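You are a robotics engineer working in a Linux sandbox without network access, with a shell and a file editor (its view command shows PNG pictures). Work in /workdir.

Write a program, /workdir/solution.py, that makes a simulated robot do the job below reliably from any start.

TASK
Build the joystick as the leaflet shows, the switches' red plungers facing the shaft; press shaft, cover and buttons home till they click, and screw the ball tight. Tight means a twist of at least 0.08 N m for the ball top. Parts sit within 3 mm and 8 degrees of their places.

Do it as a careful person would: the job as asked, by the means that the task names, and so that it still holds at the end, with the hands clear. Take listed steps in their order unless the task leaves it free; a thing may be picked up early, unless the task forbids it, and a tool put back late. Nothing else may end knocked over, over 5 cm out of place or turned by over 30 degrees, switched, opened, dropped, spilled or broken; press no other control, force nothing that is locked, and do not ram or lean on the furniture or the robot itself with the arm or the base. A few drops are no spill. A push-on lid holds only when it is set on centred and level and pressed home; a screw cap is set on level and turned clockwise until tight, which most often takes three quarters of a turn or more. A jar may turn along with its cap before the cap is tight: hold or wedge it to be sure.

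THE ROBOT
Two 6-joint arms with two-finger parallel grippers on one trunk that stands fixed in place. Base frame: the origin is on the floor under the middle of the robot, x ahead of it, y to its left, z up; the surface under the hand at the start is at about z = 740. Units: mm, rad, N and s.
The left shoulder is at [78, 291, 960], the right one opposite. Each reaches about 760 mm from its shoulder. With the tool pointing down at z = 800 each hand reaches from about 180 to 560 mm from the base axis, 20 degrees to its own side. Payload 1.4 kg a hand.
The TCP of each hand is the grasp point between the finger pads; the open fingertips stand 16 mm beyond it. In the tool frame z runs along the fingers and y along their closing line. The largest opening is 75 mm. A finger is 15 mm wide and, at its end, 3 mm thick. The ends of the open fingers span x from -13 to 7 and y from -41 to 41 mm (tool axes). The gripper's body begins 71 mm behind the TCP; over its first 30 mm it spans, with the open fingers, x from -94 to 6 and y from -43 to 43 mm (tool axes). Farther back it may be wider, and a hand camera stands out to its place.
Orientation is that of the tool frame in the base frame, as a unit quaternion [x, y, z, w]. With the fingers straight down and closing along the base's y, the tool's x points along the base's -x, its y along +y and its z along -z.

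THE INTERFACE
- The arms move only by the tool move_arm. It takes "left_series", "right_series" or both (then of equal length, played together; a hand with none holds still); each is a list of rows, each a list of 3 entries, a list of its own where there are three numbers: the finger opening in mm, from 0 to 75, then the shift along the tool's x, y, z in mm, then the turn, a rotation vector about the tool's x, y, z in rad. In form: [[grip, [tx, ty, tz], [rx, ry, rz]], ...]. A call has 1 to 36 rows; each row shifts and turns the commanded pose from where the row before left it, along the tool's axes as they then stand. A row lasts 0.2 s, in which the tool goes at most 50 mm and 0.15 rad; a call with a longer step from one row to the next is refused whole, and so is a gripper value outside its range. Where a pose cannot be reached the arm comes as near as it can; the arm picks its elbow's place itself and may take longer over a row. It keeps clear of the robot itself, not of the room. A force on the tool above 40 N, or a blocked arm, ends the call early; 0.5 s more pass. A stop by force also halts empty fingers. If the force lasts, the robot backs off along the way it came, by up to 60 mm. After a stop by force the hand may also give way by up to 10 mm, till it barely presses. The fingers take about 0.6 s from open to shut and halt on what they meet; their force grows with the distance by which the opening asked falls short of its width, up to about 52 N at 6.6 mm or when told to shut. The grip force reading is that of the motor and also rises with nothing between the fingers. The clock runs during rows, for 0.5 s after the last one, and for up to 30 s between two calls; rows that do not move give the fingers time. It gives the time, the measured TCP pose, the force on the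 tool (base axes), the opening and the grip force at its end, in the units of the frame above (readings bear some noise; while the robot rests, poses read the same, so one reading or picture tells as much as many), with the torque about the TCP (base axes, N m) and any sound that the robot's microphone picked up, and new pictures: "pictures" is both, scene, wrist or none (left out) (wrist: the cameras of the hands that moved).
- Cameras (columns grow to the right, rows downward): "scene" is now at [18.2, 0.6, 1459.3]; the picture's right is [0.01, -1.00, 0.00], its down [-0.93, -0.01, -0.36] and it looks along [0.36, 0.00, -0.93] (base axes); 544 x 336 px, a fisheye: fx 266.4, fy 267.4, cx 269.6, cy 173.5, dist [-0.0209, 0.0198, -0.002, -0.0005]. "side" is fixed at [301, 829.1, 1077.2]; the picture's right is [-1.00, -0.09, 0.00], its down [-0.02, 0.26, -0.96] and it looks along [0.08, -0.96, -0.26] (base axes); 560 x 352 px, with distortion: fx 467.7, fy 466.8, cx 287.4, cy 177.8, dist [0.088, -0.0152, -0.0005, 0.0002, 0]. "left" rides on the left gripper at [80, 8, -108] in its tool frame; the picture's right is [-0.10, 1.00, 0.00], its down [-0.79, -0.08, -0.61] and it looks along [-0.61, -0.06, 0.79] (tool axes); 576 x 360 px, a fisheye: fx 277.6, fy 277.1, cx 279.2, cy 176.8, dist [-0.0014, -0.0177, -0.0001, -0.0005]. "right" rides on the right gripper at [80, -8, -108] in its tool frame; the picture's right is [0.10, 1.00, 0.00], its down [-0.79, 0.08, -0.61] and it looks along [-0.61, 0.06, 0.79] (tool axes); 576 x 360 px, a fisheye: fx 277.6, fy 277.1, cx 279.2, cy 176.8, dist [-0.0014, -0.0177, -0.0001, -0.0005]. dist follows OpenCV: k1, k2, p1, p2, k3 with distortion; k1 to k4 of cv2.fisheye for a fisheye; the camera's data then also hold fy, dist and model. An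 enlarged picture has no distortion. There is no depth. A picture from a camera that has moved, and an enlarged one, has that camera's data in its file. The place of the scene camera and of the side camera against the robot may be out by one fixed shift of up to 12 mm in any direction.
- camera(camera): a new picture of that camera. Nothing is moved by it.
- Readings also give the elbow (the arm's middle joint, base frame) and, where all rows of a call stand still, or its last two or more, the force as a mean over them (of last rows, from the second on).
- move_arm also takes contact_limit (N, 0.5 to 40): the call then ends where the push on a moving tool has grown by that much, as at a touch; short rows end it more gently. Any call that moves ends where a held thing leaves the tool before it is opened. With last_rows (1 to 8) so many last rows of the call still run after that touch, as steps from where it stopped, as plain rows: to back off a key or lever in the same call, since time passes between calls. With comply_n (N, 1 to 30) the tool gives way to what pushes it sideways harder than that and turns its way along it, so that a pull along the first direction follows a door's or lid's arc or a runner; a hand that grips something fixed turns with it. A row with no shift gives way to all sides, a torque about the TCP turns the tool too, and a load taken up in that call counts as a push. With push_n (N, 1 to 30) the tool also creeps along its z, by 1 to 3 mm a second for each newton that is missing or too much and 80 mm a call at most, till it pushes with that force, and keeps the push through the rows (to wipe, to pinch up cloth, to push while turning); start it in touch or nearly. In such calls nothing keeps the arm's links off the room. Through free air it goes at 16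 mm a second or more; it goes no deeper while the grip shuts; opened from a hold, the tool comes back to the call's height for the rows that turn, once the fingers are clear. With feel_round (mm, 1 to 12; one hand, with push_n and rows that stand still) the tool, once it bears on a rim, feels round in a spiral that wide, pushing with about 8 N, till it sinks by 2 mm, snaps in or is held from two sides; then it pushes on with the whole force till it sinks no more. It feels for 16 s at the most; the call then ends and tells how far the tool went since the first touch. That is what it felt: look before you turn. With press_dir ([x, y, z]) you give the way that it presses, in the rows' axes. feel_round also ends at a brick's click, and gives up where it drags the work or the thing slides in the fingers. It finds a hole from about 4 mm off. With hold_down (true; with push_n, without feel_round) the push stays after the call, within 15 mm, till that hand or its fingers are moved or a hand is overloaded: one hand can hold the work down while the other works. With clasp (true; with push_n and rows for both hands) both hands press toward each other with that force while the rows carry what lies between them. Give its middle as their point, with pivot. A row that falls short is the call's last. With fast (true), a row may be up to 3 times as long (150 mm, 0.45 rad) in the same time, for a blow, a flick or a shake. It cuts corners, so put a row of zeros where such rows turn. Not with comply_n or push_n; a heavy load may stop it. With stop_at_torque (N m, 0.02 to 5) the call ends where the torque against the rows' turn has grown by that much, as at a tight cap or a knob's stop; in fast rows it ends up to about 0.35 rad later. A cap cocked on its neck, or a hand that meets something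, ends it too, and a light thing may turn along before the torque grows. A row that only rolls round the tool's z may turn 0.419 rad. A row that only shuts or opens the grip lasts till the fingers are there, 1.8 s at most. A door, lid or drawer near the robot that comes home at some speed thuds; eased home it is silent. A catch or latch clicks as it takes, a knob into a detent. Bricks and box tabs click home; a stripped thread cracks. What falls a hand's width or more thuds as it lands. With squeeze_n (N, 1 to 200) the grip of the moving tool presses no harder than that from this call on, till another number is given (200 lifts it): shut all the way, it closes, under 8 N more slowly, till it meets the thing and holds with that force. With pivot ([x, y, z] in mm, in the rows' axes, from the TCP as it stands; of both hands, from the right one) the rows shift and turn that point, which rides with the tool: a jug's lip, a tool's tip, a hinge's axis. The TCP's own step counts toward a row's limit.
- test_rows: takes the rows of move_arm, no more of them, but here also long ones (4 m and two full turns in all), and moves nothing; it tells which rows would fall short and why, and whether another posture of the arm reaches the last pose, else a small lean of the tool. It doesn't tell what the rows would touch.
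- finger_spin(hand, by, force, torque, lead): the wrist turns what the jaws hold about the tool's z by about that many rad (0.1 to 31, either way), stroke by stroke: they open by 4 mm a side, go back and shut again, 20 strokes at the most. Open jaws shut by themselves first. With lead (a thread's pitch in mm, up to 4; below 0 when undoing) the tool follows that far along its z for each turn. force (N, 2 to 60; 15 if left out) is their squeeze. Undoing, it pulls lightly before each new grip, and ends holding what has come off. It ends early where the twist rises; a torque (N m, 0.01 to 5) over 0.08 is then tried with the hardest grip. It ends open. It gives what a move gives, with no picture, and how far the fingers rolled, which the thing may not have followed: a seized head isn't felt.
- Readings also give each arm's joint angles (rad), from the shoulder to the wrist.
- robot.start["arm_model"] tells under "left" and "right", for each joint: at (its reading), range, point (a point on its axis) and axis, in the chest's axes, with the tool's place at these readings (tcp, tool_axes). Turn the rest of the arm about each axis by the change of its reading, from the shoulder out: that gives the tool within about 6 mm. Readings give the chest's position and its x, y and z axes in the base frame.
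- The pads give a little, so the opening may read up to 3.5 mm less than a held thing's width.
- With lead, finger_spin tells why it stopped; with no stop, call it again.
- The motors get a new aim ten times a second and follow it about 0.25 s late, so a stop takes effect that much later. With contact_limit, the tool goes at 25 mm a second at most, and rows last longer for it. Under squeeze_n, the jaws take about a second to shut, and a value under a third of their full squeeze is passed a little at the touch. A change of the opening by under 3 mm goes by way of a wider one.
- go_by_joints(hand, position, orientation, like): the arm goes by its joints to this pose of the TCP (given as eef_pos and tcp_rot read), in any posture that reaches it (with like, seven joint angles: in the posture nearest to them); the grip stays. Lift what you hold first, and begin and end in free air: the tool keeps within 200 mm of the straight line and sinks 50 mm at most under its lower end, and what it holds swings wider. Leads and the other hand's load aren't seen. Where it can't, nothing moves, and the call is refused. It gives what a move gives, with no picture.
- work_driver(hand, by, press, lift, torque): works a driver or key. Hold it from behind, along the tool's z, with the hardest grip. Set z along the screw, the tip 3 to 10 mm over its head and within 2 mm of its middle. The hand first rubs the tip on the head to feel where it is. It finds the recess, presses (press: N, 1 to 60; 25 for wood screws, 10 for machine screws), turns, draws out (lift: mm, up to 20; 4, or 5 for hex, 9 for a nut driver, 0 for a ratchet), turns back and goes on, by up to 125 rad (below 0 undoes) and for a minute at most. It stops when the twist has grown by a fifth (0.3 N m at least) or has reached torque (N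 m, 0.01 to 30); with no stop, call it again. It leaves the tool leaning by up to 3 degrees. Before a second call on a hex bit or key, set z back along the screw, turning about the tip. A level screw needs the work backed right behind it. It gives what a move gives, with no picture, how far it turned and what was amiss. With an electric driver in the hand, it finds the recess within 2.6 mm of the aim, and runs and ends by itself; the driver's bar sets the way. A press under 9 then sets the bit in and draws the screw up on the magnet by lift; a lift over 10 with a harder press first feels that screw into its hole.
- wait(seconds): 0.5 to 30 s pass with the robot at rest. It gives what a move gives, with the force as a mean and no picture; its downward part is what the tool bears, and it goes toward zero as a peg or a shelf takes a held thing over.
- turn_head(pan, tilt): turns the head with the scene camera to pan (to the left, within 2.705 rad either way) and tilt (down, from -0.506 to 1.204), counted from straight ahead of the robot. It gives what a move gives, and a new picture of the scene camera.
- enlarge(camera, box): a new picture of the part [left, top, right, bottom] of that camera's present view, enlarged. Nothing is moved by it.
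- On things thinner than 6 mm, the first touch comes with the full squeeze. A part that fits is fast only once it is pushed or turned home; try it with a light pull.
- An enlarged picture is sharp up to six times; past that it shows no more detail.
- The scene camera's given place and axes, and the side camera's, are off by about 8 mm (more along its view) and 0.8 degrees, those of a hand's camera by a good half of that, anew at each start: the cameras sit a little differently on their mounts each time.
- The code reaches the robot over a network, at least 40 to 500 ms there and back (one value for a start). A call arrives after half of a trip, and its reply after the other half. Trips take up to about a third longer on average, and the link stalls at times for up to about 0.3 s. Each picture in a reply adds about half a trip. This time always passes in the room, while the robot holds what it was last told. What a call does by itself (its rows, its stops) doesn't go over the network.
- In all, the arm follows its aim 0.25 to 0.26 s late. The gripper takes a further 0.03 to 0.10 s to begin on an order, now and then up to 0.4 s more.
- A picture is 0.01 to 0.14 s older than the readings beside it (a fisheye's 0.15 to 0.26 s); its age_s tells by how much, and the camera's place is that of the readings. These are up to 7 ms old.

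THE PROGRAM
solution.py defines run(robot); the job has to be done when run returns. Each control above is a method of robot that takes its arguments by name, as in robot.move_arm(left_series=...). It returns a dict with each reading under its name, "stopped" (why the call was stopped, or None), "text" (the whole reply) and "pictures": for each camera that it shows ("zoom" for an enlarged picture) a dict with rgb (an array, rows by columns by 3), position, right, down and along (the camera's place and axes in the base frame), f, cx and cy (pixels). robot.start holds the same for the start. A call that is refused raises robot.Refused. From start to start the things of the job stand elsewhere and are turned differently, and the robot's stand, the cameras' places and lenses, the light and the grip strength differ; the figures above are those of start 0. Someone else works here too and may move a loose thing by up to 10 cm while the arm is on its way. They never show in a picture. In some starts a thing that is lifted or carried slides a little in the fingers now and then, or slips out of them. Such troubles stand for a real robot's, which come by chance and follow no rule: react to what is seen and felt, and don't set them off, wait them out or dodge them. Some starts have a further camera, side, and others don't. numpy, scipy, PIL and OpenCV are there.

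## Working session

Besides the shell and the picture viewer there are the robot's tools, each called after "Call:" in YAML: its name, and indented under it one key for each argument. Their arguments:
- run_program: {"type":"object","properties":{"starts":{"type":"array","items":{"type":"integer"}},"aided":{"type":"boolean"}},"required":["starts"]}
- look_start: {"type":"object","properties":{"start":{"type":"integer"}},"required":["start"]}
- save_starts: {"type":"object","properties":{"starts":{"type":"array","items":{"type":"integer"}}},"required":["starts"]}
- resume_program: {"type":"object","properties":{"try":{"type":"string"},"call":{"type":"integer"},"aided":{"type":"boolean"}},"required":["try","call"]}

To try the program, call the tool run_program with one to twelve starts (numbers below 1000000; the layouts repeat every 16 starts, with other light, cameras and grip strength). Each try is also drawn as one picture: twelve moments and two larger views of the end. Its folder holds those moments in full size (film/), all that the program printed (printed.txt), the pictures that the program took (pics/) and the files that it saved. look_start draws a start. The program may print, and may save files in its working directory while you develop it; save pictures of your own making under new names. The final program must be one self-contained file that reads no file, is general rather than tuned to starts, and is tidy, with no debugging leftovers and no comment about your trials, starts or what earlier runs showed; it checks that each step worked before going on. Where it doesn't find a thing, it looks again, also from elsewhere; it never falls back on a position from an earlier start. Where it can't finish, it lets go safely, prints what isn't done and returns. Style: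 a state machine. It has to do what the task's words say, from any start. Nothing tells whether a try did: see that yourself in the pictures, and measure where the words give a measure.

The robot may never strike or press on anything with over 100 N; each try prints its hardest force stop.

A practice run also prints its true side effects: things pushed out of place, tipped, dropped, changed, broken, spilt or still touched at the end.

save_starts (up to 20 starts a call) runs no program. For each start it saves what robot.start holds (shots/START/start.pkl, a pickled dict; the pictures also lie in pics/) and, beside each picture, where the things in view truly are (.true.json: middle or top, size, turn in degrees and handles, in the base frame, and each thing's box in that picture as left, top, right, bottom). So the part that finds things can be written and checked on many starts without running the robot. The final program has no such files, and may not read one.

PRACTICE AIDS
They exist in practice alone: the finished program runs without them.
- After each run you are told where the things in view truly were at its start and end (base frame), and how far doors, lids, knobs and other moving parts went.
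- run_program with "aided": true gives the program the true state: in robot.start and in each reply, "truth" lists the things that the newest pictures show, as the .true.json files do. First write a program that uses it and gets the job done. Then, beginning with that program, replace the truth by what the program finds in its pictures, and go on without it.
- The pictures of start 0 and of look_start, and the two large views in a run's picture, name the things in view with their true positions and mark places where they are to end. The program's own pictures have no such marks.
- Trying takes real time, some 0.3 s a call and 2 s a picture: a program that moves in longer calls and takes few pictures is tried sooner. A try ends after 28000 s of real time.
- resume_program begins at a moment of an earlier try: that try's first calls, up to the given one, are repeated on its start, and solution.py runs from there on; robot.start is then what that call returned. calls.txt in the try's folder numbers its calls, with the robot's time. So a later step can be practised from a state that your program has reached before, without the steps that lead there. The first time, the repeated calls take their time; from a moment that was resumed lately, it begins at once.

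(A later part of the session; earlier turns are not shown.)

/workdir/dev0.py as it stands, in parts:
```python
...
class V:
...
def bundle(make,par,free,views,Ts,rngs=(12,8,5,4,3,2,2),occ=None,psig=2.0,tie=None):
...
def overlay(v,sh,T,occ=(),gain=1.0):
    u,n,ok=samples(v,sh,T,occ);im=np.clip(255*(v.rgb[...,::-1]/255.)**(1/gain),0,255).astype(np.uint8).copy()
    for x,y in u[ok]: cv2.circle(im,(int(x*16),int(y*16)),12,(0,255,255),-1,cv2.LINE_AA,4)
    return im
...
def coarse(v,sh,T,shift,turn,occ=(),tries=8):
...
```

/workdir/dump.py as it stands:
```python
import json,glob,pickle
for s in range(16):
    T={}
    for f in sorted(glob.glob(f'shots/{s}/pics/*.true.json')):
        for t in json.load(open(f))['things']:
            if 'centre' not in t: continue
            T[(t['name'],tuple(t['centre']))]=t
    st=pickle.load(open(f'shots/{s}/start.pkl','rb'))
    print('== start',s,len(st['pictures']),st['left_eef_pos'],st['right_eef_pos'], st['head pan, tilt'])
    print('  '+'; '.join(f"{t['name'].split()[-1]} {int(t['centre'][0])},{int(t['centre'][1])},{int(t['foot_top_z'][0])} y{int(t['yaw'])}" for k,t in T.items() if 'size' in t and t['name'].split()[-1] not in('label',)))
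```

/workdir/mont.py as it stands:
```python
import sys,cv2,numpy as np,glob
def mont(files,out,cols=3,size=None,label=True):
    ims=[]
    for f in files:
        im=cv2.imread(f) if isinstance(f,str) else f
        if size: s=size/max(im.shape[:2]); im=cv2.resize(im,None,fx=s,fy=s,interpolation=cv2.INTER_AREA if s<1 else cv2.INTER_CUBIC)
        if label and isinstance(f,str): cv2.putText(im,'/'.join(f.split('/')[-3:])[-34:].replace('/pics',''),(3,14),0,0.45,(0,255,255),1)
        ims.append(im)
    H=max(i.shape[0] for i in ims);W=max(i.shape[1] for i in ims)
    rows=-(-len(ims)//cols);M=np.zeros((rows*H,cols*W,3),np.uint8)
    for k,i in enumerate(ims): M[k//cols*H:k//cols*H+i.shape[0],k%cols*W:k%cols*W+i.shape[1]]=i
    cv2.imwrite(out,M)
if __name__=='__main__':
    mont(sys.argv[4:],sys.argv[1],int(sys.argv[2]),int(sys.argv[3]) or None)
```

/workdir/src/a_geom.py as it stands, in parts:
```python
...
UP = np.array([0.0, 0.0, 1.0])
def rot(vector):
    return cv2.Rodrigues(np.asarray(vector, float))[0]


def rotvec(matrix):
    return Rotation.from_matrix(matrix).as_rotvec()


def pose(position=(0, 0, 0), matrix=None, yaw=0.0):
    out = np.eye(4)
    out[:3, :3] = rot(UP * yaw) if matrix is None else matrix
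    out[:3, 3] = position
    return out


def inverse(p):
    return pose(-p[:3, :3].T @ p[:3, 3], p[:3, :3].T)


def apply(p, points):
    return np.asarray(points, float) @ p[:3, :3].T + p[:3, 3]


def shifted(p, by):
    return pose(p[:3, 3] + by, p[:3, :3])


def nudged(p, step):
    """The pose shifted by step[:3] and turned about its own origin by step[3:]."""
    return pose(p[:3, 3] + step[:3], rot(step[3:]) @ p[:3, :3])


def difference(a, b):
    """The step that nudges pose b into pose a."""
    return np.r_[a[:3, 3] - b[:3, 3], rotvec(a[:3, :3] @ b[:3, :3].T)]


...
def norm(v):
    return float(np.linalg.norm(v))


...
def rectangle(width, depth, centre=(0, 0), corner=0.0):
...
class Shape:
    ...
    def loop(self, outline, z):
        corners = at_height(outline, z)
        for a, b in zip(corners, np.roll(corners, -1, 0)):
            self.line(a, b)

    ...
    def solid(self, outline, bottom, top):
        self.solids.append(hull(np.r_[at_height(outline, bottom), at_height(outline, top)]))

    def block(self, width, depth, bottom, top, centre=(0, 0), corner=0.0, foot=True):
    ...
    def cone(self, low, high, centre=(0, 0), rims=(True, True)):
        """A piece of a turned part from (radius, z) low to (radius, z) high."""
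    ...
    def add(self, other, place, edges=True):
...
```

View /workdir/pics/m.png

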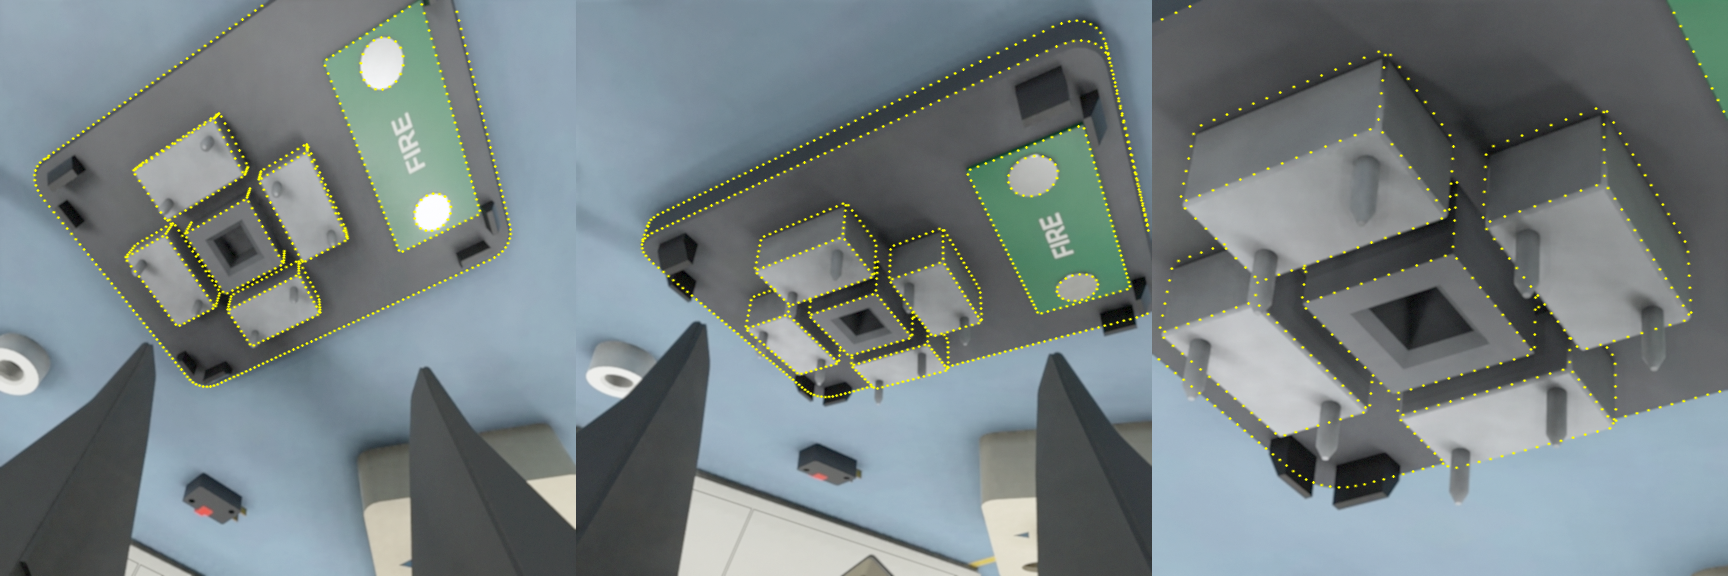

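```bash
cd /workdir && cat > cal4.py <<'E'
from dev0 import *
S=pickle.load(open('runs/005_start0/S.pkl','rb'))
def base(p):
    s=Shape(1.5)
    s.block(96,132,p['z0'],p['z1'],corner=p['cr'])
    s.solid(rectangle(94,130,corner=7),p['z1'],p['plate'])
    s.loop(rectangle(p['pw'],p['pd'],(0,p['py'])),p['pz'])
    for x in(-1,1): s.ring(p['padr'],p['padz'],(x*22,-44))
    s.block(p['so'],p['so'],p['plate'],p['sz'],(0,p['cy']),foot=False)
    s.loop(rectangle(p['si'],p['si'],(0,p['cy'])),p['sz']); s.loop(rectangle(p['si2'],p['si2'],(0,p['cy'])),p['sz2'])
    q=Shape(1.5);q.block(p['ew'],p['ed'],p['plate'],24,(0,-p['er']))
    q.spacing=1.0
    for k in(1,-1):
        c=(k*p['hx'],-p['er']+k*p['hy'])
        q.cone((p['hrad'],24),(p['hrad'],p['hz']),c,(False,False));q.cone((p['hrad'],p['hz']),(0.5,p['hz2']),c,(False,True))
    for k in range(4): s.add(q,pose([0,p['cy'],0],yaw=k*np.pi/2))
    return s
par=dict(z0=4,z1=11.3,cr=8,plate=12.5,pw=60,pd=28,py=-44,pz=13.7,padr=5.8,padz=14.6,so=22.6,sz=24.4,cy=16,si=14.5,si2=10.6,sz2=22.5,ew=28,ed=16,er=25,hx=10,hy=4.5,hrad=1.4,hz=31.3,hz2=33)
_,names,Ts=pickle.load(open('cal3.pkl','rb'));Ts=[T@pose([0,0,-4.2]) for T in Ts]
vs=[V(S[k][0]) for k in names]+[V(S[k[:-1]+'1'][0]) for k in names];tie=list(range(5))*2
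for i in range(3): par,Ts,_=bundle(base,par,list(par),vs,Ts,tie=tie,rngs=(5,4,3,2,2))
B=pose([356,22,740],yaw=np.radians(-113))
for v,T in zip(vs,Ts): print(difference(B@inverse(T),v.cam)*[1,1,1,57.3,57.3,57.3])
mont([overlay(vs[i],base(par),Ts[tie[i]],gain=1.7) for i in (6,4,9)],'pics/m.png',3)
E
python3 cal4.py | tail -6
cat > cal5.py <<'E'
from dev0 import *
import sys
S=pickle.load(open('runs/005_start0/S.pkl','rb'))
def sw(p):
    s=Shape(0.7);s.block(p['w'],p['d'],0,p['h'],corner=p['c'])
    for k in(1,-1): s.ring(p['r'],p['h'],(k*p['hx'],k*p['hy']))
    s.loop(rectangle(p['mw'],p['md'],(0,p['my'])),p['h'])
    s.block(p['pw'],p['pd'],p['pz0'],p['pz1'],(0,8+p['pd']/2))
    for y in(1,-1): s.block(p['tl'],0.8,p['tz0'],p['tz1'],(-14-p['tl']/2,y*p['ty']))
    return s
def cover(p):
    s=Shape(2.);s.block(96,132,0,p['h'],corner=p['c'])
    s.cone((p['br'],p['h']),(p['br'],p['bh']),(0,16));s.ring(p['hr'],p['bh'],(0,16))
    for x in(1,-1): s.ring(p['fr'],p['h'],(x*22,-44))
    for k in range(4): s.loop(np.array([[-p['aw'],p['a0']],[p['aw'],p['a0']],[0,p['a1']]])@rot(UP*k*np.pi/2)[:2,:2]+[0,16],p['h'])
    return s
def ring(p):
    s=Shape(1.);s.cone((p['r'],0),(p['r'],p['h']));s.ring(p['ri'],p['h']);s.ring(p['ri2'],p['h2']);return s
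def sleeve(p):
    s=Shape(1.);s.cone((19,0),(19,p['h']));s.cone((p['r'],p['h']),(p['r'],p['H']));s.ring(p['ri'],p['H']);return s
def button(p):
    s=Shape(1.);s.cone((p['r0'],0),(p['r0'],p['z0']));s.cone((p['r1'],p['z0']),(p['r1'],p['z1']),rims=(True,False));s.cone((p['r2'],p['z1']+1),(p['r2'],p['z2']),rims=(False,True));return s
def holder(p):
    s=Shape(1.5);s.block(100,44,0,p['h'],corner=p['c']);s.block(p['so'],p['so'],p['h'],p['H'],(-p['x'],0));s.loop(rectangle(p['si'],p['si'],(-p['x'],0)),p['H'])
    s.cone((p['r'],p['H']),(p['r'],p['z']),(-p['x'],0),rims=(False,True));s.cone((p['r2'],p['z']+1),(p['r2'],p['z2']),(-p['x'],0),rims=(False,False));return s
J={'sw':(sw,dict(w=28,d=16,h=10,c=1.5,r=1.7,hx=10,hy=4.5,mw=6,md=5,my=5.5,pw=6,pd=4,pz0=2.5,pz1=7.5,tl=6,tz0=2.5,tz1=7.5,ty=3.5),['swA_0','swB_0','swC_0'],pose([225,-131,740],yaw=np.radians(61+180))),
'cover':(cover,dict(h=35,c=8,br=19,bh=49,hr=8.5,fr=12,aw=4.5,a0=26,a1=34),['covA_0','covB_0','covC_0','covD_0'],pose([430,205,740],yaw=np.radians(142))),
'ring':(ring,dict(r=11.5,h=12,ri=6.6,ri2=5.4,h2=11),['ringA_0','ringB_0'],pose([476,-25,740])),
'sleeve':(sleeve,dict(h=2,r=8,H=31.5,ri=5.5),['sleeveA_0','holdA_0'],pose([334,-97,740])),
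'button':(button,dict(r0=11.7,z0=18,r1=14.5,z1=21,r2=10.5,z2=27),['butA_0','butB_0'],None),
'holder':(holder,dict(h=6,c=4,so=24,H=17,x=27,si=13,r=5,z=84,r2=3,z2=95),['holdA_0','holdB_0'],pose([412,-118,740],yaw=np.radians(-89)))}
out=[]
for n in sys.argv[1:]:
    f,par,names,W=J[n];vs=[V(S[k][0]) for k in names];Ts=[]
    for i,v in enumerate(vs):
        if n=='button': W=pose([[248,221,740],[231,74,740]][i])
        left=names[i][:3] in('cov','but') or names[i]=='ringB_0'
        s,T=coarse(v,f(par),inverse(shifted(v.cam,[0,0,-5 if left else -13]))@W,20,0.12 if n in('sw','cover','holder') else 0,tries=5);Ts.append(T)
    tie=list(range(len(vs)))
    for i,k in enumerate(names):
        if k[:-1]+'1' in S and n!='sleeve': vs.append(V(S[k[:-1]+'1'][0]));tie.append(i)
    free=[k for k in par if (n,k) not in[('sw','w'),('ring','r'),('button','r1')]]
    for i in range(3):
        import io,contextlib
        with contextlib.redirect_stdout(io.StringIO()) if i<2 else contextlib.nullcontext(): par,Ts,_=bundle(f,par,free,vs,Ts,tie=tie)
    for v,T in zip(vs,Ts):
        if n!='button':print(n,difference(W@inverse(T),v.cam)*[1,1,1,57.3,57.3,57.3])
    out+=[overlay(v,f(par),Ts[t],gain=1.5) for v,t in zip(vs,tie)][:4]
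mont(out,'pics/m2.png',4,420)
E
python3 cal5.py sw cover ring sleeve button holder
```

```text
{'z0': (4.3, 0.03), 'z1': (11.29, 0.02), 'cr': (8.09, 0.05), 'plate': (13.05, 0.01), 'pw': (59.75, 0.03), 'pd': (27.68, 0.01), 'py': (-43.97, 0.01), 'pz': (13.86, 0.02), 'padr': (5.81, 0.01), 'padz': (14.74, 0.03), 'so': (22.64, 0.01), 'sz': (24.46, 0.01), 'cy': (16.01, 0.01), 'si': (13.6, 0.01), 'si2': (10.6, 1.0), 'sz2': (22.5, 1.0), 'ew': (28.06, 0.01), 'ed': (16.09, 0.01), 'er': (24.99, 0.0), 'hx': (10.0, 0.0), 'hy': (4.0, 0.0), 'hrad': (1.48, 0.0), 'hz': (31.6, 0.05), 'hz2': (33.47, 0.01)} [(1144, 0.86), (1253, 0.81), (1239, 0.74), (1183, 0.83), (1087, 0.86), (730, 0.77), (784, 0.81), (807, 0.82), (748, 0.83), (674, 0.83)]
[ -0.07   4.21 -14.85   0.64  -0.21   0.53]
[ -1.48   5.07 -13.9    0.8   -0.54   0.76]
[ -6.75   2.26 -12.69   0.56  -0.42   0.55]
[  1.03  -1.16 -11.3    1.07  -0.83   0.78]
[  2.01   5.39 -10.18   0.44  -0.55   0.76]
{'d': (16.01, 0.01), 'h': (10.05, 0.05), 'c': (1.64, 0.02), 'r': (1.73, 0.01), 'hx': (9.99, 0.01), 'hy': (3.99, 0.01), 'mw': (6.14, 0.02), 'md': (5.09, 0.02), 'my': (5.51, 0.01), 'pw': (5.67, 0.03), 'pd': (4.22, 0.03), 'pz0': (2.3, 0.1), 'pz1': (8.09, 0.07), 'tl': (5.81, 0.02), 'tz0': (2.05, 0.1), 'tz1': (7.96, 0.06), 'ty': (3.22, 0.01)} [(391, 0.8), (412, 0.72), (452, 0.83)]
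sw [  2.42   5.22 -13.63   0.94  -1.1    0.96]
sw [ -2.28   5.68 -13.65   0.96  -0.31   0.57]
sw [  5.53   4.26 -12.48   0.37  -0.46   0.83]
{'h': (34.08, 0.04), 'c': (8.12, 0.05), 'br': (21.92, 0.01), 'bh': (49.11, 0.04), 'hr': (9.9, 0.01), 'fr': (12.18, 0.01), 'aw': (4.5, 1.0), 'a0': (28.01, 0.01), 'a1': (36.3, 0.04)} [(467, 0.93), (604, 0.82), (586, 0.86), (650, 0.85), (264, 0.85), (300, 0.87), (327, 0.87)]
cover [ 2.18 -6.62 -2.95 -0.24 -0.31  2.91]
cover [-7.06 -7.1  -2.93 -0.45 -0.23  2.61]
cover [ 9.33 -1.62 -2.17 -0.06 -0.24  2.83]
cover [ 2.66 -8.21  0.72 -1.08  0.01  2.14]
{'h': (11.95, 0.04), 'ri': (6.54, 0.01), 'ri2': (5.4, 1.0), 'h2': (11.0, 1.0)} [(176, 0.88), (176, 0.94)]
ring [ -1.75   6.59 -13.07   0.63  -0.37   0.02]
ring [ 1.74 -3.16 -0.88 -0.34  0.48  0.  ]
{'h': (2.61, 0.08), 'r': (8.47, 0.01), 'H': (31.35, 0.22), 'ri': (5.24, 0.02)} [(351, 0.84), (398, 0.94)]
sleeve [  0.68   3.41 -11.35   1.02  -0.89   0.02]
sleeve [ -0.07   5.16 -12.73   0.83  -0.89  -0.01]
{'r0': (11.84, 0.02), 'z0': (17.59, 0.07), 'z1': (21.0, 1.0), 'r2': (10.88, 0.02), 'z2': (27.22, 0.07)} [(174, 0.75), (194, 0.88)]
{'h': (4.51, 0.03), 'c': (4.18, 0.07), 'so': (23.14, 0.02), 'H': (16.52, 0.04), 'x': (27.02, 0.02), 'si': (13.0, 0.03), 'r': (4.84, 0.01), 'z': (86.32, 0.08), 'r2': (2.88, 0.02), 'z2': (95.0, 1.0)} [(502, 0.9), (505, 0.91), (425, 0.85), (324, 0.87)]
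holder [  1.17   5.01 -13.49   1.    -0.75   0.36]
holder [ 4.31  7.01 -8.77  0.54 -0.62  0.64]
```

View /workdir/pics/m2.png

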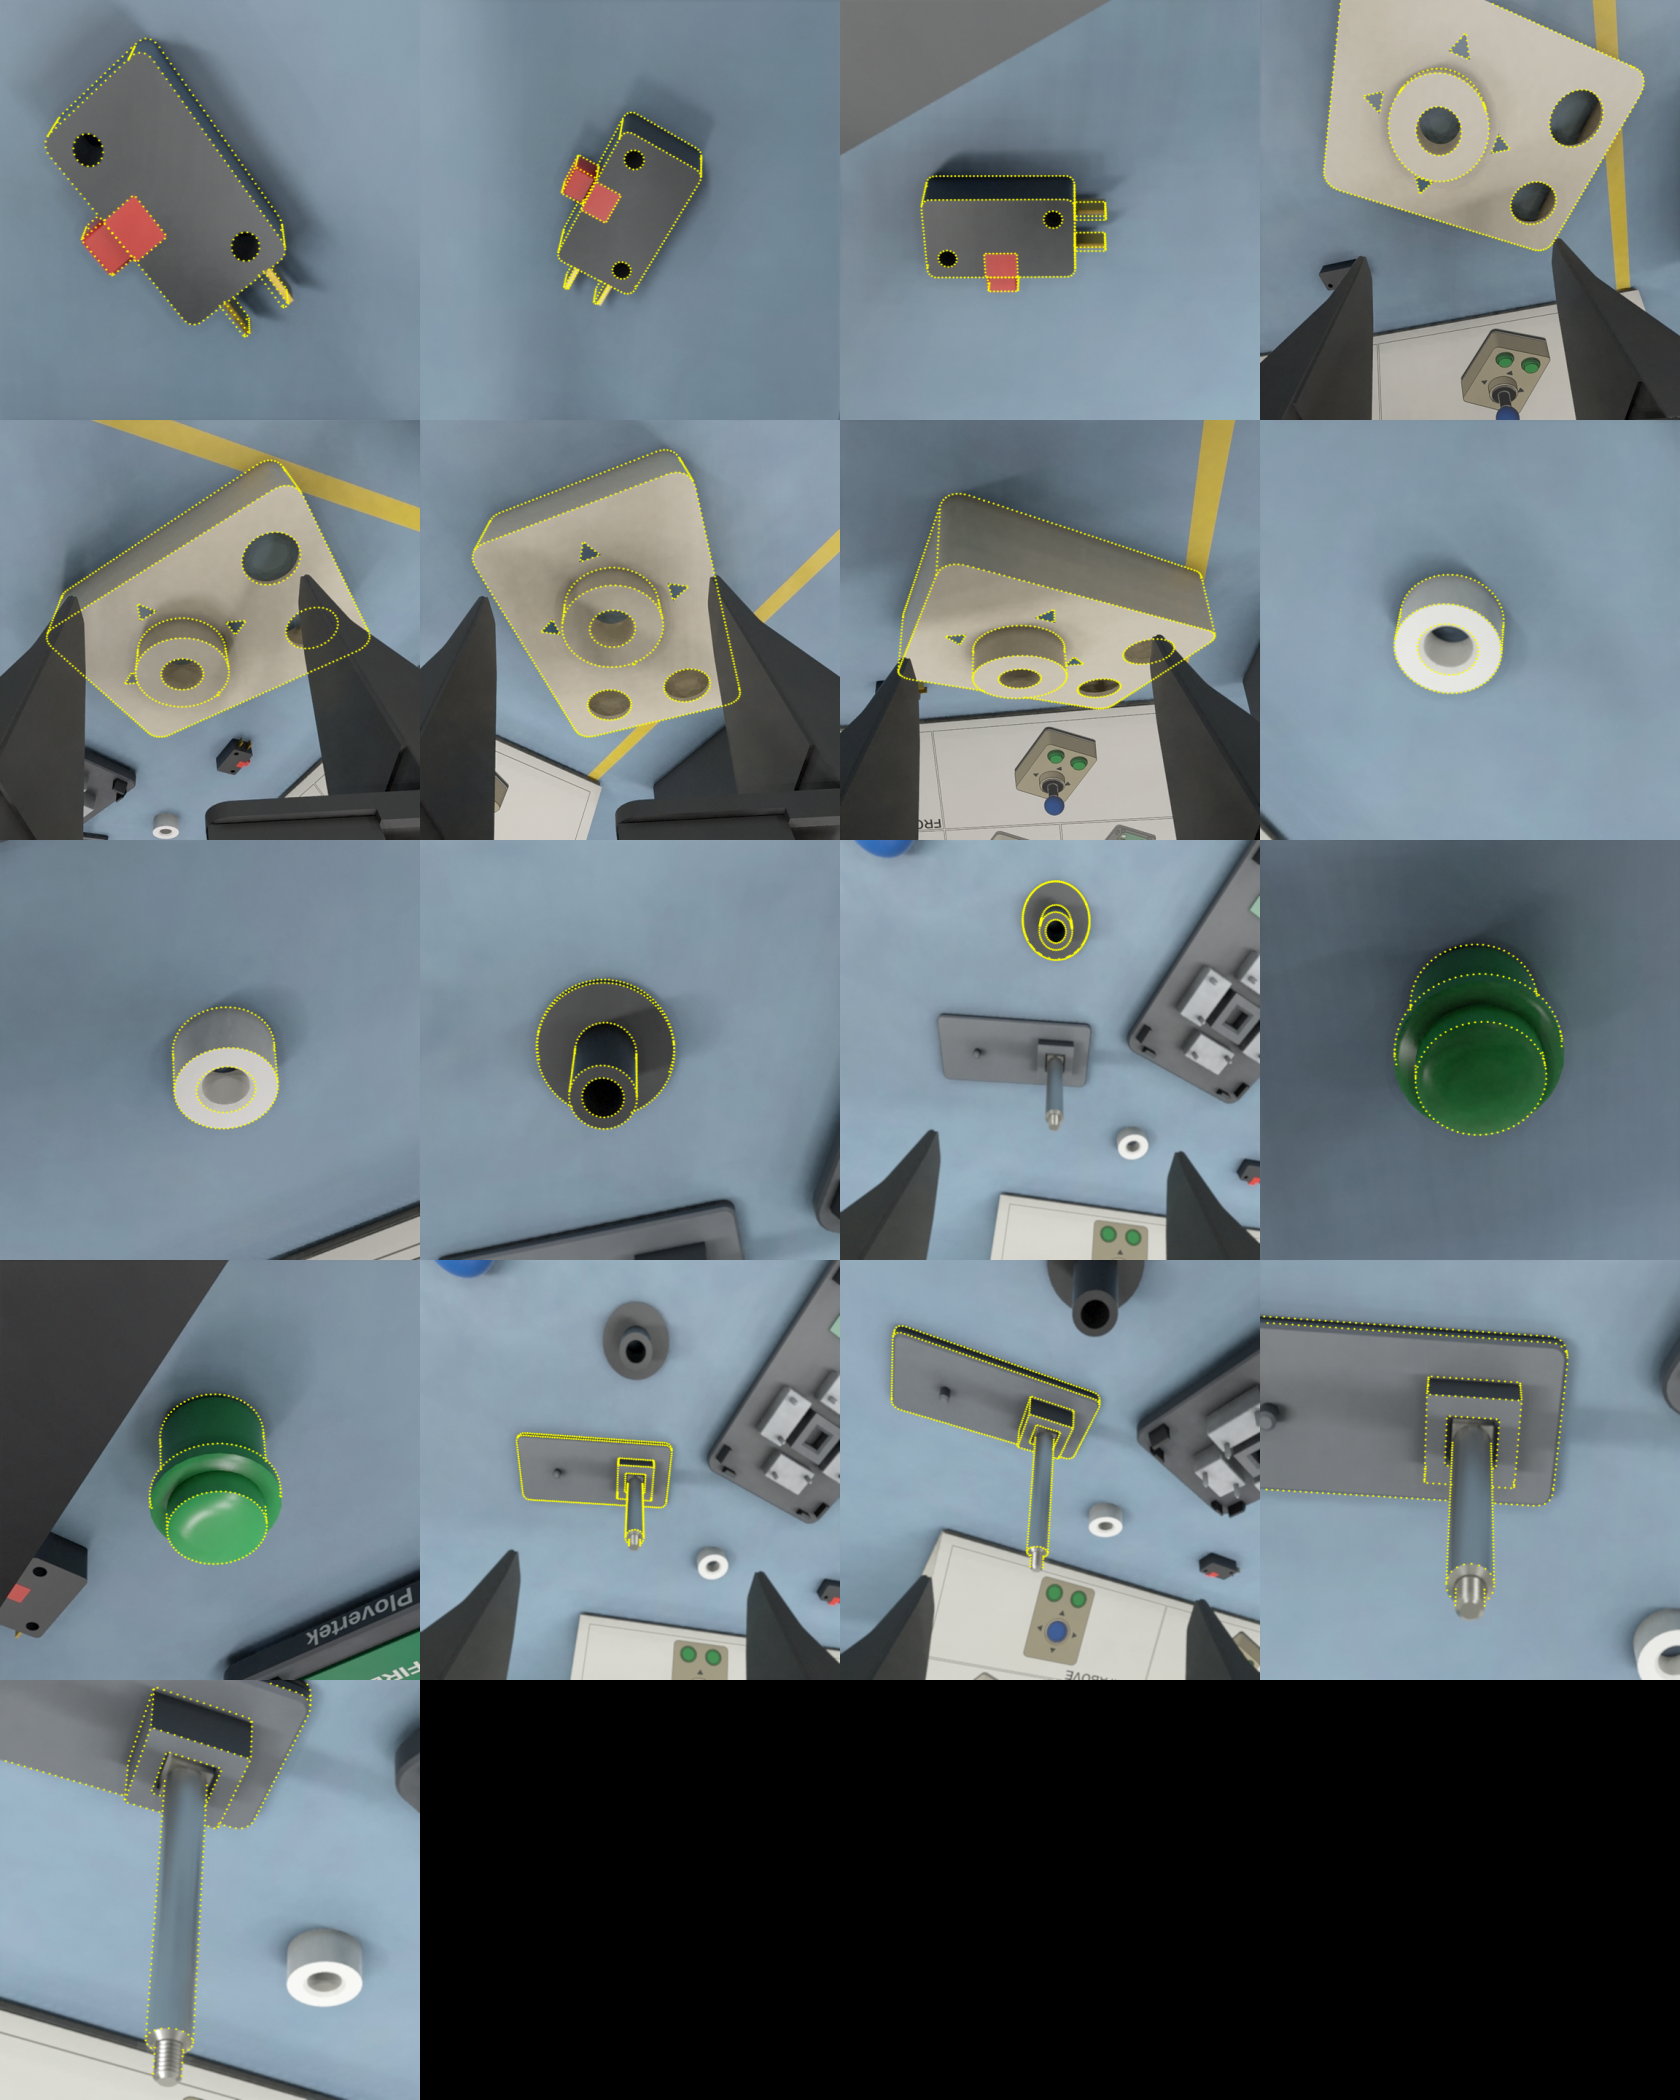

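```bash
cd /workdir
cat > src/b_kin.py <<'E'
# ----------------------------------------------------------------------------
# Arm geometry. Joints: swivel, shoulder, elbow, wrist pitch, wrist side, roll
# ----------------------------------------------------------------------------

SIDES = {"left": 1, "right": -1}
UPPER_ARM, FOREARM, WRIST = 264.0, (245.0, 60.0), 74.0
WRIST_TO_TCP = np.array([44.0, 0.0, 166.3])
FLIP = np.diag([-1.0, 1.0, -1.0])
JOINT_LOW = np.array([-2.5, -1.53, 0.30, -1.535, -1.5, -2.059])
JOINT_HIGH = np.array([2.5, 2.05, 3.05, 1.535, 1.5, 2.059])


def swivel_point(side):
    return np.array([60.0, 300.0 * side, 960.0])


def chain(side, q):
    """The tool's pose, and a point on each joint's axis with that axis."""
    swivel = rot(UP * q[0])
    across = swivel[:, 1]
    shoulder = swivel_point(side) + 20 * swivel[:, 0]
    elbow = shoulder + rot(across * q[1]) @ UP * UPPER_ARM
    fore = rot(across * (q[1] + q[2] - math.pi / 2)) @ swivel
    pitch = elbow + fore @ [FOREARM[0], 0, FOREARM[1]]
    link = rot(across * (q[1] + q[2] + q[3] - math.pi)) @ swivel
    wrist = pitch - link[:, 2] * WRIST
    hand = link @ rot([q[4], 0, 0])
    tool = hand @ rot(UP * q[5]) @ FLIP
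    points = np.array([swivel_point(side), shoulder, elbow, pitch, wrist, wrist])
    axes = np.array([UP, across, across, across, link[:, 0], hand[:, 2]])
    return pose(wrist + tool @ WRIST_TO_TCP, tool), points, axes


def forward(side, q):
    return chain(side, q)[0]


def jacobian(side, q):
    tool, points, axes = chain(side, q)
    return np.r_[np.cross(axes, tool[:3, 3] - points).T, axes.T]


def joints_for(side, tool):
    """The elbow-up joint angles of a tool pose, or None if it is too far away."""
    wrist = tool[:3, 3] - tool[:3, :3] @ WRIST_TO_TCP - swivel_point(side)
    swivel = math.atan2(wrist[1], wrist[0])
    m = rot(-UP * swivel) @ tool[:3, :3] @ FLIP
    pitch = math.atan2(m[0, 2], m[2, 2])
    out = math.hypot(wrist[0], wrist[1]) - 20 + WRIST * math.sin(pitch)
    up = wrist[2] + WRIST * math.cos(pitch)
    fore = math.hypot(*FOREARM)
    cosine = (out ** 2 + up ** 2 - UPPER_ARM ** 2 - fore ** 2) / (2 * UPPER_ARM * fore)
    if abs(cosine) >= 1:
        return None
    bend = math.acos(cosine)
    shoulder = math.atan2(out, up) - math.atan2(fore * math.sin(bend), UPPER_ARM + fore * cosine)
    elbow = bend + math.atan2(FOREARM[1], FOREARM[0])
    return np.array([swivel, shoulder, elbow, pitch + math.pi - shoulder - elbow,
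                     -math.asin(m[1, 2]), math.atan2(m[1, 0], m[1, 1])])


def hand_down(position, yaw=0.0, tilt=0.0):
    """Fingers down, the camera looking along yaw; tilt leans the fingertips that way."""
    return pose(position, rot(UP * yaw) @ rot([0, -tilt, 0]) @ FLIP)


def read_joints(hand, reply):
    """Joint angles from a reply, sharpened by the finer reading of the TCP's place."""
    side = SIDES[hand]
    a = reply[hand + "_joint angles"]
    q = np.array([-side * a[0], a[1], a[3], a[4], side * (a[5] - math.pi / 2), side * a[6]])
    lever = jacobian(side, q)[:3]
    miss = np.array(reply[hand + "_eef_pos"]) - forward(side, q)[:3, 3]
    return q + lever.T @ np.linalg.solve(lever @ lever.T + np.eye(3) * 150 ** 2, miss)
E
cat > exp_arm.py <<'E'
import pickle,time
np.set_printoptions(precision=2,suppress=True,linewidth=170)
BAND=np.array([6,16,11,8,11,8])*1e-3
class XArm:
    def __init__(s,robot,h):
        s.r=robot;s.h=h;s.side=SIDES[h];s.q=read_joints(h,robot.start);s.cmd=s.q.copy();s.g=75;s.last=robot.start;s.log=[]
    def play(s,qs,g=None,**kw):
        s.g=s.g if g is None else g
        rows=[];T=forward(s.side,s.cmd)
        for q in qs:
            N=forward(s.side,q);d=inverse(T)@N;rows.append([s.g,d[:3,3].tolist(),rotvec(d[:3,:3]).tolist()]);T=N
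        r=s.r.move_arm(**{s.h+'_series':rows},**kw);s.cmd=np.array(qs[-1]);s.q=read_joints(s.h,r);s.last=r
        if r['stopped'] or 'out of reach' in r['text']: print(r['stopped'],[l for l in r['text'].split('\n') if 'reach' in l])
        s.log.append((np.array(qs),s.q.copy(),r[s.h+'_wrist_force'],r[s.h+'_torque']))
        return r
    def line(s,T,step=40):
        A=forward(s.side,s.cmd);d=difference(T,A);n=int(max(1,np.ceil(norm(d[:3])/step),np.ceil(norm(d[3:])/0.13)))
        return [joints_for(s.side,nudged(A,d*(i+1)/n)) for i in range(n)]
    def go(s,T,step=40,hold=1,**kw):
        qs=s.line(T,step);return s.play(qs+qs[-1:]*hold,**kw)
    def zoom(s,P,w):
        R=forward(s.side,s.q);k=s.side
        C=R@pose([80,8*k,-108],np.array([[-0.1*k,0.995,0],[-0.786,-0.079*k,-0.612],[-0.609,-0.061*k,0.791]]).T)
        c=apply(inverse(C),P);r=np.hypot(*c[:2]);u,v=np.array([279,177])+277*c[:2]/r*np.arctan2(r,c[2])
        u=int(np.clip(u,w,575-w));v=int(np.clip(v,w,359-w))
        return s.r.enlarge(camera=s.h,box=[u-w,v-w,u+w,v+w])['pictures']['zoom']
def save(n,p): cv2.imwrite(n, p['rgb'][...,::-1])
E
cat src/a_geom.py src/b_kin.py exp_arm.py > solution.py; cat >> solution.py <<'E'
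def run(robot):
    a=XArm(robot,'right');rng=np.random.default_rng(0)
    T0=hand_down([370,-20,830],0.7);q0=joints_for(-1,T0)
    a.go(T0)
    def report(name,E):
        E=np.array(E);print(name,'joint mean',E[:,:6].mean(0),'sd',E[:,:6].std(0),'xyz mean',E[:,6:].mean(0),'sd',E[:,6:].std(0))
    def err(q): return np.r_[(a.q-q)*1000,difference(forward(-1,a.q),forward(-1,q))[:3]]
    variants={
     'dither8':lambda q:[q+BAND*k*(-1)**i for i,k in enumerate(np.linspace(3,1,8))]+[q],
     'dither14':lambda q:[q+BAND*k*(-1)**i for i,k in enumerate(np.linspace(3,1,14))]+[q],
     'dither2x':lambda q:[q+BAND*k*(-1)**i for i,k in enumerate(np.linspace(1.8,0.8,8)) for _ in(0,1)]+[q],
     'lead':lambda q:[q+BAND*np.sign(q-a.q)]*3,
     'runup':lambda q:[q-BAND*2.5]*2+[q,q+BAND*0.7]+[q+BAND]*2,
    }
    for name,f in variants.items():
        E=[]
        for i in range(8):
            q=q0+rng.normal(0,0.006,6);a.play(f(q));E.append(err(q))
        report(name,E)
    E=[]
    for i in range(5):
        q=q0+rng.normal(0,0.02,6);T=forward(-1,q)
        t=a.last['clock'];r=robot.go_by_joints(hand='right',position=T[:3,3].tolist(),orientation=Rotation.from_matrix(T[:3,:3]).as_quat().tolist());a.q=read_joints('right',r);a.cmd=q;a.last=r;E.append(err(q));print(E[-1],r['clock']-t)
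    print(r['text'][-600:])
    pickle.dump(a.log,open('log.pkl','wb'))
    a.go(hand_down([250,-330,950]))
    b=XArm(robot,'left');S={}
    side=robot.start['pictures']['side']
    for yaw in(0,np.pi/2):
      for g in(75,16):
        r=b.go(hand_down([300,330,980],yaw),g=g,hold=3,step=30)
        for n,dz,w in(('f',30,48),('a',110,130)):
            c=np.array([300,330,980+dz])-side['position'];u=int(side['cx']+side['f']*(c@side['right'])/(c@side['along']));v=int(side['cy']+side['f']*(c@side['down'])/(c@side['along']));v=max(v,w)
            z=robot.enlarge(camera='side',box=[u-w,v-w,u+w,v+w])['pictures']['zoom'];k=f'g{n}_{int(yaw*57.3)}_{g}';save(k+'.png',z);S[k]=(z,b.q,r['left_finger_gap'])
    b.go(hand_down([260,340,830],0))
    for g in(75,45,20,0):
        r=b.go(hand_down([260,340,830],0),g=g,hold=4);z=b.zoom(apply(forward(1,b.q),[0,0,-10]),110);save(f'w{g}.png',z);S[f'w{g}']=(z,b.q,r['left_finger_gap'])
    pickle.dump(S,open('S.pkl','wb'))
E
```

```text
(no output)
```

Call:
run_program:
  starts: [0]

```text
start 0: the program crashed; ended at 2 s after 2 calls; force stops 0; side effects: none; picture: runs/006_start0/film.png
truly, at the start (base frame, mm): joystick base middle [356.0, 22.0, 756.0], turned -113.0 degrees; micro switch middle [246.0, -57.0, 745.0], turned 68.0 degrees; micro switch middle [225.0, -131.0, 745.0], turned 61.0 degrees; micro switch middle [498.0, 88.0, 745.0], turned 84.0 degrees; micro switch middle [212.0, 12.0, 745.0], turned -93.0 degrees; actuator ring middle [476.0, -25.0, 746.0], turned -29.0 degrees; dust sleeve middle [334.0, -97.0, 756.0], turned -6.0 degrees; steel shaft middle [411.0, -91.0, 791.0], turned -89.0 degrees; joystick cover middle [430.0, 205.0, 764.0], turned 142.0 degrees; fire button middle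 [231.0, 74.0, 754.0], turned -118.0 degrees; fire button middle [248.0, 221.0, 754.0], turned -172.0 degrees; ball top middle [296.0, -184.0, 757.0], turned 57.0 degrees; parts holder middle [412.0, -118.0, 748.0], turned -89.0 degrees; address label middle [463.0, 385.0, 815.0], turned -90.0 degrees; label feeder middle [507.0, 385.0, 777.0], turned -90.0 degrees; leaflet middle [657.0, 70.0, 873.0], turned -96.0 degrees
truly, at the end (base frame, mm): joystick base middle [356.0, 22.0, 756.0], turned -113.0 degrees; micro switch middle [246.0, -57.0, 745.0], turned 68.0 degrees; micro switch middle [225.0, -131.0, 745.0], turned 61.0 degrees; micro switch middle [498.0, 88.0, 745.0], turned 84.0 degrees; micro switch middle [212.0, 12.0, 745.0], turned -93.0 degrees; actuator ring middle [476.0, -25.0, 746.0], turned -29.0 degrees; dust sleeve middle [334.0, -97.0, 756.0], turned -6.0 degrees; steel shaft middle [411.0, -91.0, 791.0], turned -89.0 degrees; joystick cover middle [430.0, 205.0, 764.0], turned 142.0 degrees; fire button middle [231.0, 74.0, 754.0], turned -118.0 degrees; fire button middle [248.0, 221.0, 754.0], turned -172.0 degrees; ball top middle [296.0, -184.0, 757.0], turned 57.0 degrees; parts holder middle [412.0, -118.0, 748.0], turned -89.0 degrees; leaflet middle [657.0, 70.0, 873.0], turned -96.0 degrees; address label middle [463.0, 385.0, 815.0], turned -90.0 degrees; label feeder middle [507.0, 385.0, 777.0], turned -90.0 degrees
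Traceback (most recent call last):
  File "solution.py", line 319, in run
    q=q0+rng.normal(0,0.006,6);a.play(f(q));E.append(err(q))
                               ~~~~~~^^^^^^
  File "solution.py", line 286, in play
    r=s.r.move_arm(**{s.h+'_series':rows},**kw);s.cmd=np.array(qs[-1]);s.q=read_joints(s.h,r);s.last=r
Refused: row 2 steps farther than a row can; nothing moved
```

```bash
cd /workdir && sed -i "s/q+BAND\*k\*(-1)/q+BAND*np.array([1,1,-1,-1,-1,1])*k*(-1)/; s/\[q-BAND\*2.5\]\*2+\[q,q+BAND\*0.7\]+\[q+BAND\]\*2/[q+BAND*np.array([1,1,-1,-1,-1,1])*k for k in(-2.5,-2.5,0,0.7,1,1)]/" solution.py
```

```text
(no output)
```

Call:
run_program:
  starts: [0]

```text
start 0: the program ran to its end; ended at 136 s after 68 calls; force stops 0; side effects: none; picture: runs/007_start0/film.png
truly, at the start (base frame, mm): joystick base middle [356.0, 22.0, 756.0], turned -113.0 degrees; micro switch middle [246.0, -57.0, 745.0], turned 68.0 degrees; micro switch middle [225.0, -131.0, 745.0], turned 61.0 degrees; micro switch middle [498.0, 88.0, 745.0], turned 84.0 degrees; micro switch middle [212.0, 12.0, 745.0], turned -93.0 degrees; actuator ring middle [476.0, -25.0, 746.0], turned -29.0 degrees; dust sleeve middle [334.0, -97.0, 756.0], turned -6.0 degrees; steel shaft middle [411.0, -91.0, 791.0], turned -89.0 degrees; joystick cover middle [430.0, 205.0, 764.0], turned 142.0 degrees; fire button middle [231.0, 74.0, 754.0], turned -118.0 degrees; fire button middle [248.0, 221.0, 754.0], turned -172.0 degrees; ball top middle [296.0, -184.0, 757.0], turned 57.0 degrees; parts holder middle [412.0, -118.0, 748.0], turned -89.0 degrees; address label middle [463.0, 385.0, 815.0], turned -90.0 degrees; label feeder middle [507.0, 385.0, 777.0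], turned -90.0 degrees; leaflet middle [657.0, 70.0, 873.0], turned -96.0 degrees
truly, at the end (base frame, mm): joystick base middle [356.0, 22.0, 756.0], turned -113.0 degrees; micro switch middle [246.0, -57.0, 745.0], turned 68.0 degrees; micro switch middle [225.0, -131.0, 745.0], turned 61.0 degrees; micro switch middle [498.0, 88.0, 745.0], turned 84.0 degrees; micro switch middle [212.0, 12.0, 745.0], turned -93.0 degrees; actuator ring middle [476.0, -25.0, 746.0], turned -29.0 degrees; dust sleeve middle [334.0, -97.0, 756.0], turned -6.0 degrees; steel shaft middle [411.0, -91.0, 791.0], turned -89.0 degrees; joystick cover middle [430.0, 205.0, 764.0], turned 142.0 degrees; fire button middle [231.0, 74.0, 754.0], turned -118.0 degrees; fire button middle [248.0, 221.0, 754.0], turned -172.0 degrees; ball top middle [296.0, -184.0, 757.0], turned 57.0 degrees; brown mailer right inner wall middle [324.0, 506.0, 741.0], turned to 0.0 degrees (shut 90.0, open 0.0); address label middle [463.0, 385.0, 815.0], turned -90.0 degrees; brown mailer right wall top middle [324.0, 535.0, 741.0], turned to 0.0 degrees (shut 90.0, open 0.0); brown mailer right front ear middle [247.0, 573.0, 741.0], turned to -0.0 degrees (shut 90.0, open 0.0)
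truly, parts that move: brown mailer right inner wall turns from 90 (shut) to 0 (open) degrees: 0 at the start, 0 to 0 on the way, 0 at the end; brown mailer right wall top turns from 90 (shut) to 0 (open) degrees: 0 at the start, 0 to 0 on the way, 0 at the end; brown mailer right outer wall turns from 90 (shut) to 0 (open) degrees: -0 at the start, -0 to -0 on the way, -0 at the end; brown mailer right front ear turns from 90 (shut) to 0 (open) degrees: -0 at the start, -0 to -0 on the way, -0 at the end
dither8 joint mean [-0.76  2.77  2.2   1.41  1.15 -1.08] sd [1.41 2.27 2.99 2.68 0.93 1.77] xyz mean [-0.97 -0.97 -1.47] sd [0.5  0.72 0.78]
dither14 joint mean [-1.33  1.06  5.01 -0.44  1.02 -0.71] sd [1.4  1.32 2.56 1.36 1.12 1.51] xyz mean [-0.94 -1.31 -1.43] sd [0.46 0.76 0.61]
dither2x joint mean [-1.1   0.15  6.55 -3.37  2.35 -1.81] sd [1.14 2.38 5.2  3.17 1.51 1.04] xyz mean [-0.91 -0.8  -1.51] sd [0.63 0.6  0.75]
lead joint mean [-0.79 -1.16  7.73 -6.44  0.15  0.8 ] sd [2.74 3.31 5.35 4.24 5.45 4.33] xyz mean [-0.27 -0.69 -1.35] sd [1.32 1.14 1.35]
runup joint mean [ 0.83  2.5   0.48 -5.8  -2.75  0.76] sd [1.18 2.23 3.49 2.15 1.13 1.63] xyz mean [ 0.78  0.51 -1.35] sd [0.6  0.8  0.87]
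[-4.79  3.56 -3.93  0.84 -3.22 -0.74  2.13 -1.43 -0.61] 0.7999999999999972
[  4.29 -11.83   5.87  11.35   6.74   1.08  -4.01   0.27   4.15] 0.7999999999999972
[-5.86 17.34 -6.78 -7.65 10.06  0.06  1.73  0.6  -5.84] 0.9000000000000057
[  6.42 -15.73  10.12   5.07   5.16   5.21  -3.75   1.11   4.54] 0.7999999999999972
[-6.84 13.69  4.66  1.19  6.26  0.81 -1.46 -3.79 -6.33] 0.7999999999999972
[0.0, 0.01, 0.03]
left_finger_gap: 75.1
left_finger_force: 0.0
left_joint angles: [0.49, 0.188, 0.0, 1.487, 1.463, 1.562, 0.485]
left_elbow: [121.4, 266.5, 1217.5]
right_eef_pos: [373.2, -25.0, 819.8]
right_tcp_rot: [-0.333, 0.943, -0.014, -0.004]
right_wrist_force: [3.3, 1.9, -2.0]
right_torque: [-0.02, -0.03, -0.04]
right_finger_gap: 75.1
right_finger_force: 0.1
right_joint angles: [0.724, 0.876, 0.0, 1.215, 1.07, 1.593, 0.047]
right_elbow: [230.3, -154.6, 1130.1]
chest position: [-0.1, -0.1, 960.0]
chest axes: [[1.0, 0.0, 0.0], [0.0, 1.0, 0.0], [0.0, 0.0, 1.0]]
head pan, tilt: [0.01, 1.199]
```

```bash
cd /workdir/runs/007_start0; python3 ../../mont.py ../../pics/m.png 4 430 g?_*.png w*.png; cd ../..; cat > an2.py <<'E'
from dev0 import *
log=pickle.load(open('runs/007_start0/log.pkl','rb'))
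for i,(qs,q,F,T) in enumerate(log):
    if i>=17: print(i,'cmd-q',np.round((qs[-1]-q)*1000,1),'moved',np.round((q-log[i-1][1])*1000,1),F)
E
python3 an2.py
```

```text
17 cmd-q [-0.2 -1.6 -4.1  3.9 -1.6  2.6] moved [  6.2 -13.   -8.1  -8.1   0.7  -4.9] [2.7, 2.1, 0.3]
18 cmd-q [ 1.3 -4.3  0.2 -1.8 -3.7  2.3] moved [-3.5 -0.3  8.9  6.5 -5.2 -1.9] [0.9, 0.9, 0.7]
19 cmd-q [ 1.6 -2.4 -4.1  4.8 -4.3  0.9] moved [-12.7   6.9  -4.4   1.7   4.5  -1.1] [3.5, 3.4, 0.4]
20 cmd-q [  2.5   1.5 -13.3   6.4  -3.7   1.7] moved [ 16.7 -10.8  21.2   2.1   4.9   5. ] [4.4, 3.5, -0.6]
21 cmd-q [ 1.6  0.8 -1.7  0.8 -0.4  2. ] moved [  1.4  10.3 -19.7  -7.3  -9.2 -11.9] [5.0, 6.2, -0.1]
22 cmd-q [  2.4   3.2 -10.1   4.7  -2.8   3.2] moved [-14.   -5.9   4.5  -1.5  -3.    5. ] [-1.8, -1.1, -0.4]
23 cmd-q [  0.3   2.1 -15.    8.1  -2.5  -0.4] moved [12.9  7.5  8.3  9.  14.3  8.9] [-0.2, 0.7, 0.2]
24 cmd-q [-0.8 -0.6 -4.3  0.1  0.1  2.1] moved [-15.3   2.1  -8.6   4.3  -8.7  -7.1] [2.0, 1.3, -0.8]
25 cmd-q [  3.7 -15.3 -10.8   2.4  -5.8   0.2] moved [ 17.6 -10.8 -18.  -13.5 -12.2  14.1] [2.2, 2.2, -1.1]
26 cmd-q [-2.4 16.4  4.2  6.8  4.2 -8.2] moved [ -9.5   2.9  13.4   9.2  16.8 -22.9] [-0.6, 0.5, 1.2]
27 cmd-q [  6.8 -14.5 -24.6   3.   -7.5   2.8] moved [  6.3  -2.2   4.7 -23.6  -7.2  12.1] [0.7, 0.3, -2.0]
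28 cmd-q [-4.1 15.6 -3.7 15.1  4.6 -6.2] moved [ -6.1   1.2  19.2  18.    7.4 -14.1] [1.2, 0.7, 1.8]
29 cmd-q [  4.5  18.6 -21.6  14.1  -5.6   5. ] moved [16.4  3.9 -8.6  1.5 -6.8 16. ] [-4.2, -4.5, 0.9]
30 cmd-q [ -2.2 -21.8 -10.8  11.  -12.5  -3.7] moved [-11.5   1.9 -26.1   9.  -10.2 -10.9] [-0.3, 0.9, -2.4]
31 cmd-q [ -2.4 -11.9   0.5   3.7   4.4   5.9] moved [ -4.7 -15.3  23.3 -16.   14.1  11. ] [3.1, 2.2, -0.2]
32 cmd-q [  2.4  22.2 -17.   11.4  -5.1  -2.3] moved [  5.6  12.5  -6.1   6.6 -21.6 -18.8] [-4.6, -3.9, 0.2]
33 cmd-q [  6.2  12.5 -12.3  -2.6  -8.7   6.3] moved [ 5.5  1.  -8.6 10.8  7.6 11.8] [-3.3, -3.8, 0.6]
34 cmd-q [ 3.8 16.7 -9.2 -3.1 -6.7  7.1] moved [ -6.9  -0.4  -5.4 -13.1  -4.    7. ] [-2.7, -2.1, 0.7]
35 cmd-q [  4.4  15.  -17.6   0.7  -8.5   3.9] moved [ 7.  -4.7 13.3 -7.9  8.6  7.1] [-3.4, -3.9, 0.8]
36 cmd-q [  6.8  16.  -13.8  -0.1  -9.1   8.1] moved [-6.4 15.8 -9.5 12.1  2.2 -9.1] [-3.8, -4.2, -0.6]
37 cmd-q [  5.5  13.9 -12.1  -4.7  -8.6   9.7] moved [  0.5 -15.1  -2.2  19.5   0.2 -17.1] [-4.2, -3.7, 0.0]
38 cmd-q [ 3.3 12.  -5.1 -1.  -6.8  8.8] moved [ -1.7   9.3  -4.8 -14.    4.7  12.1] [-5.1, -5.5, 0.6]
39 cmd-q [  4.9  12.4 -12.9  -0.9  -7.4   7.2] moved [ -0.5 -10.5   6.6 -17.1   1.8  12. ] [-4.0, -4.3, -1.1]
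40 cmd-q [  6.3   9.5  -9.   -5.9 -10.2   6.8] moved [ -6.2   1.9 -10.3   8.1 -23.1 -16. ] [-3.8, -4.0, 0.4]
```

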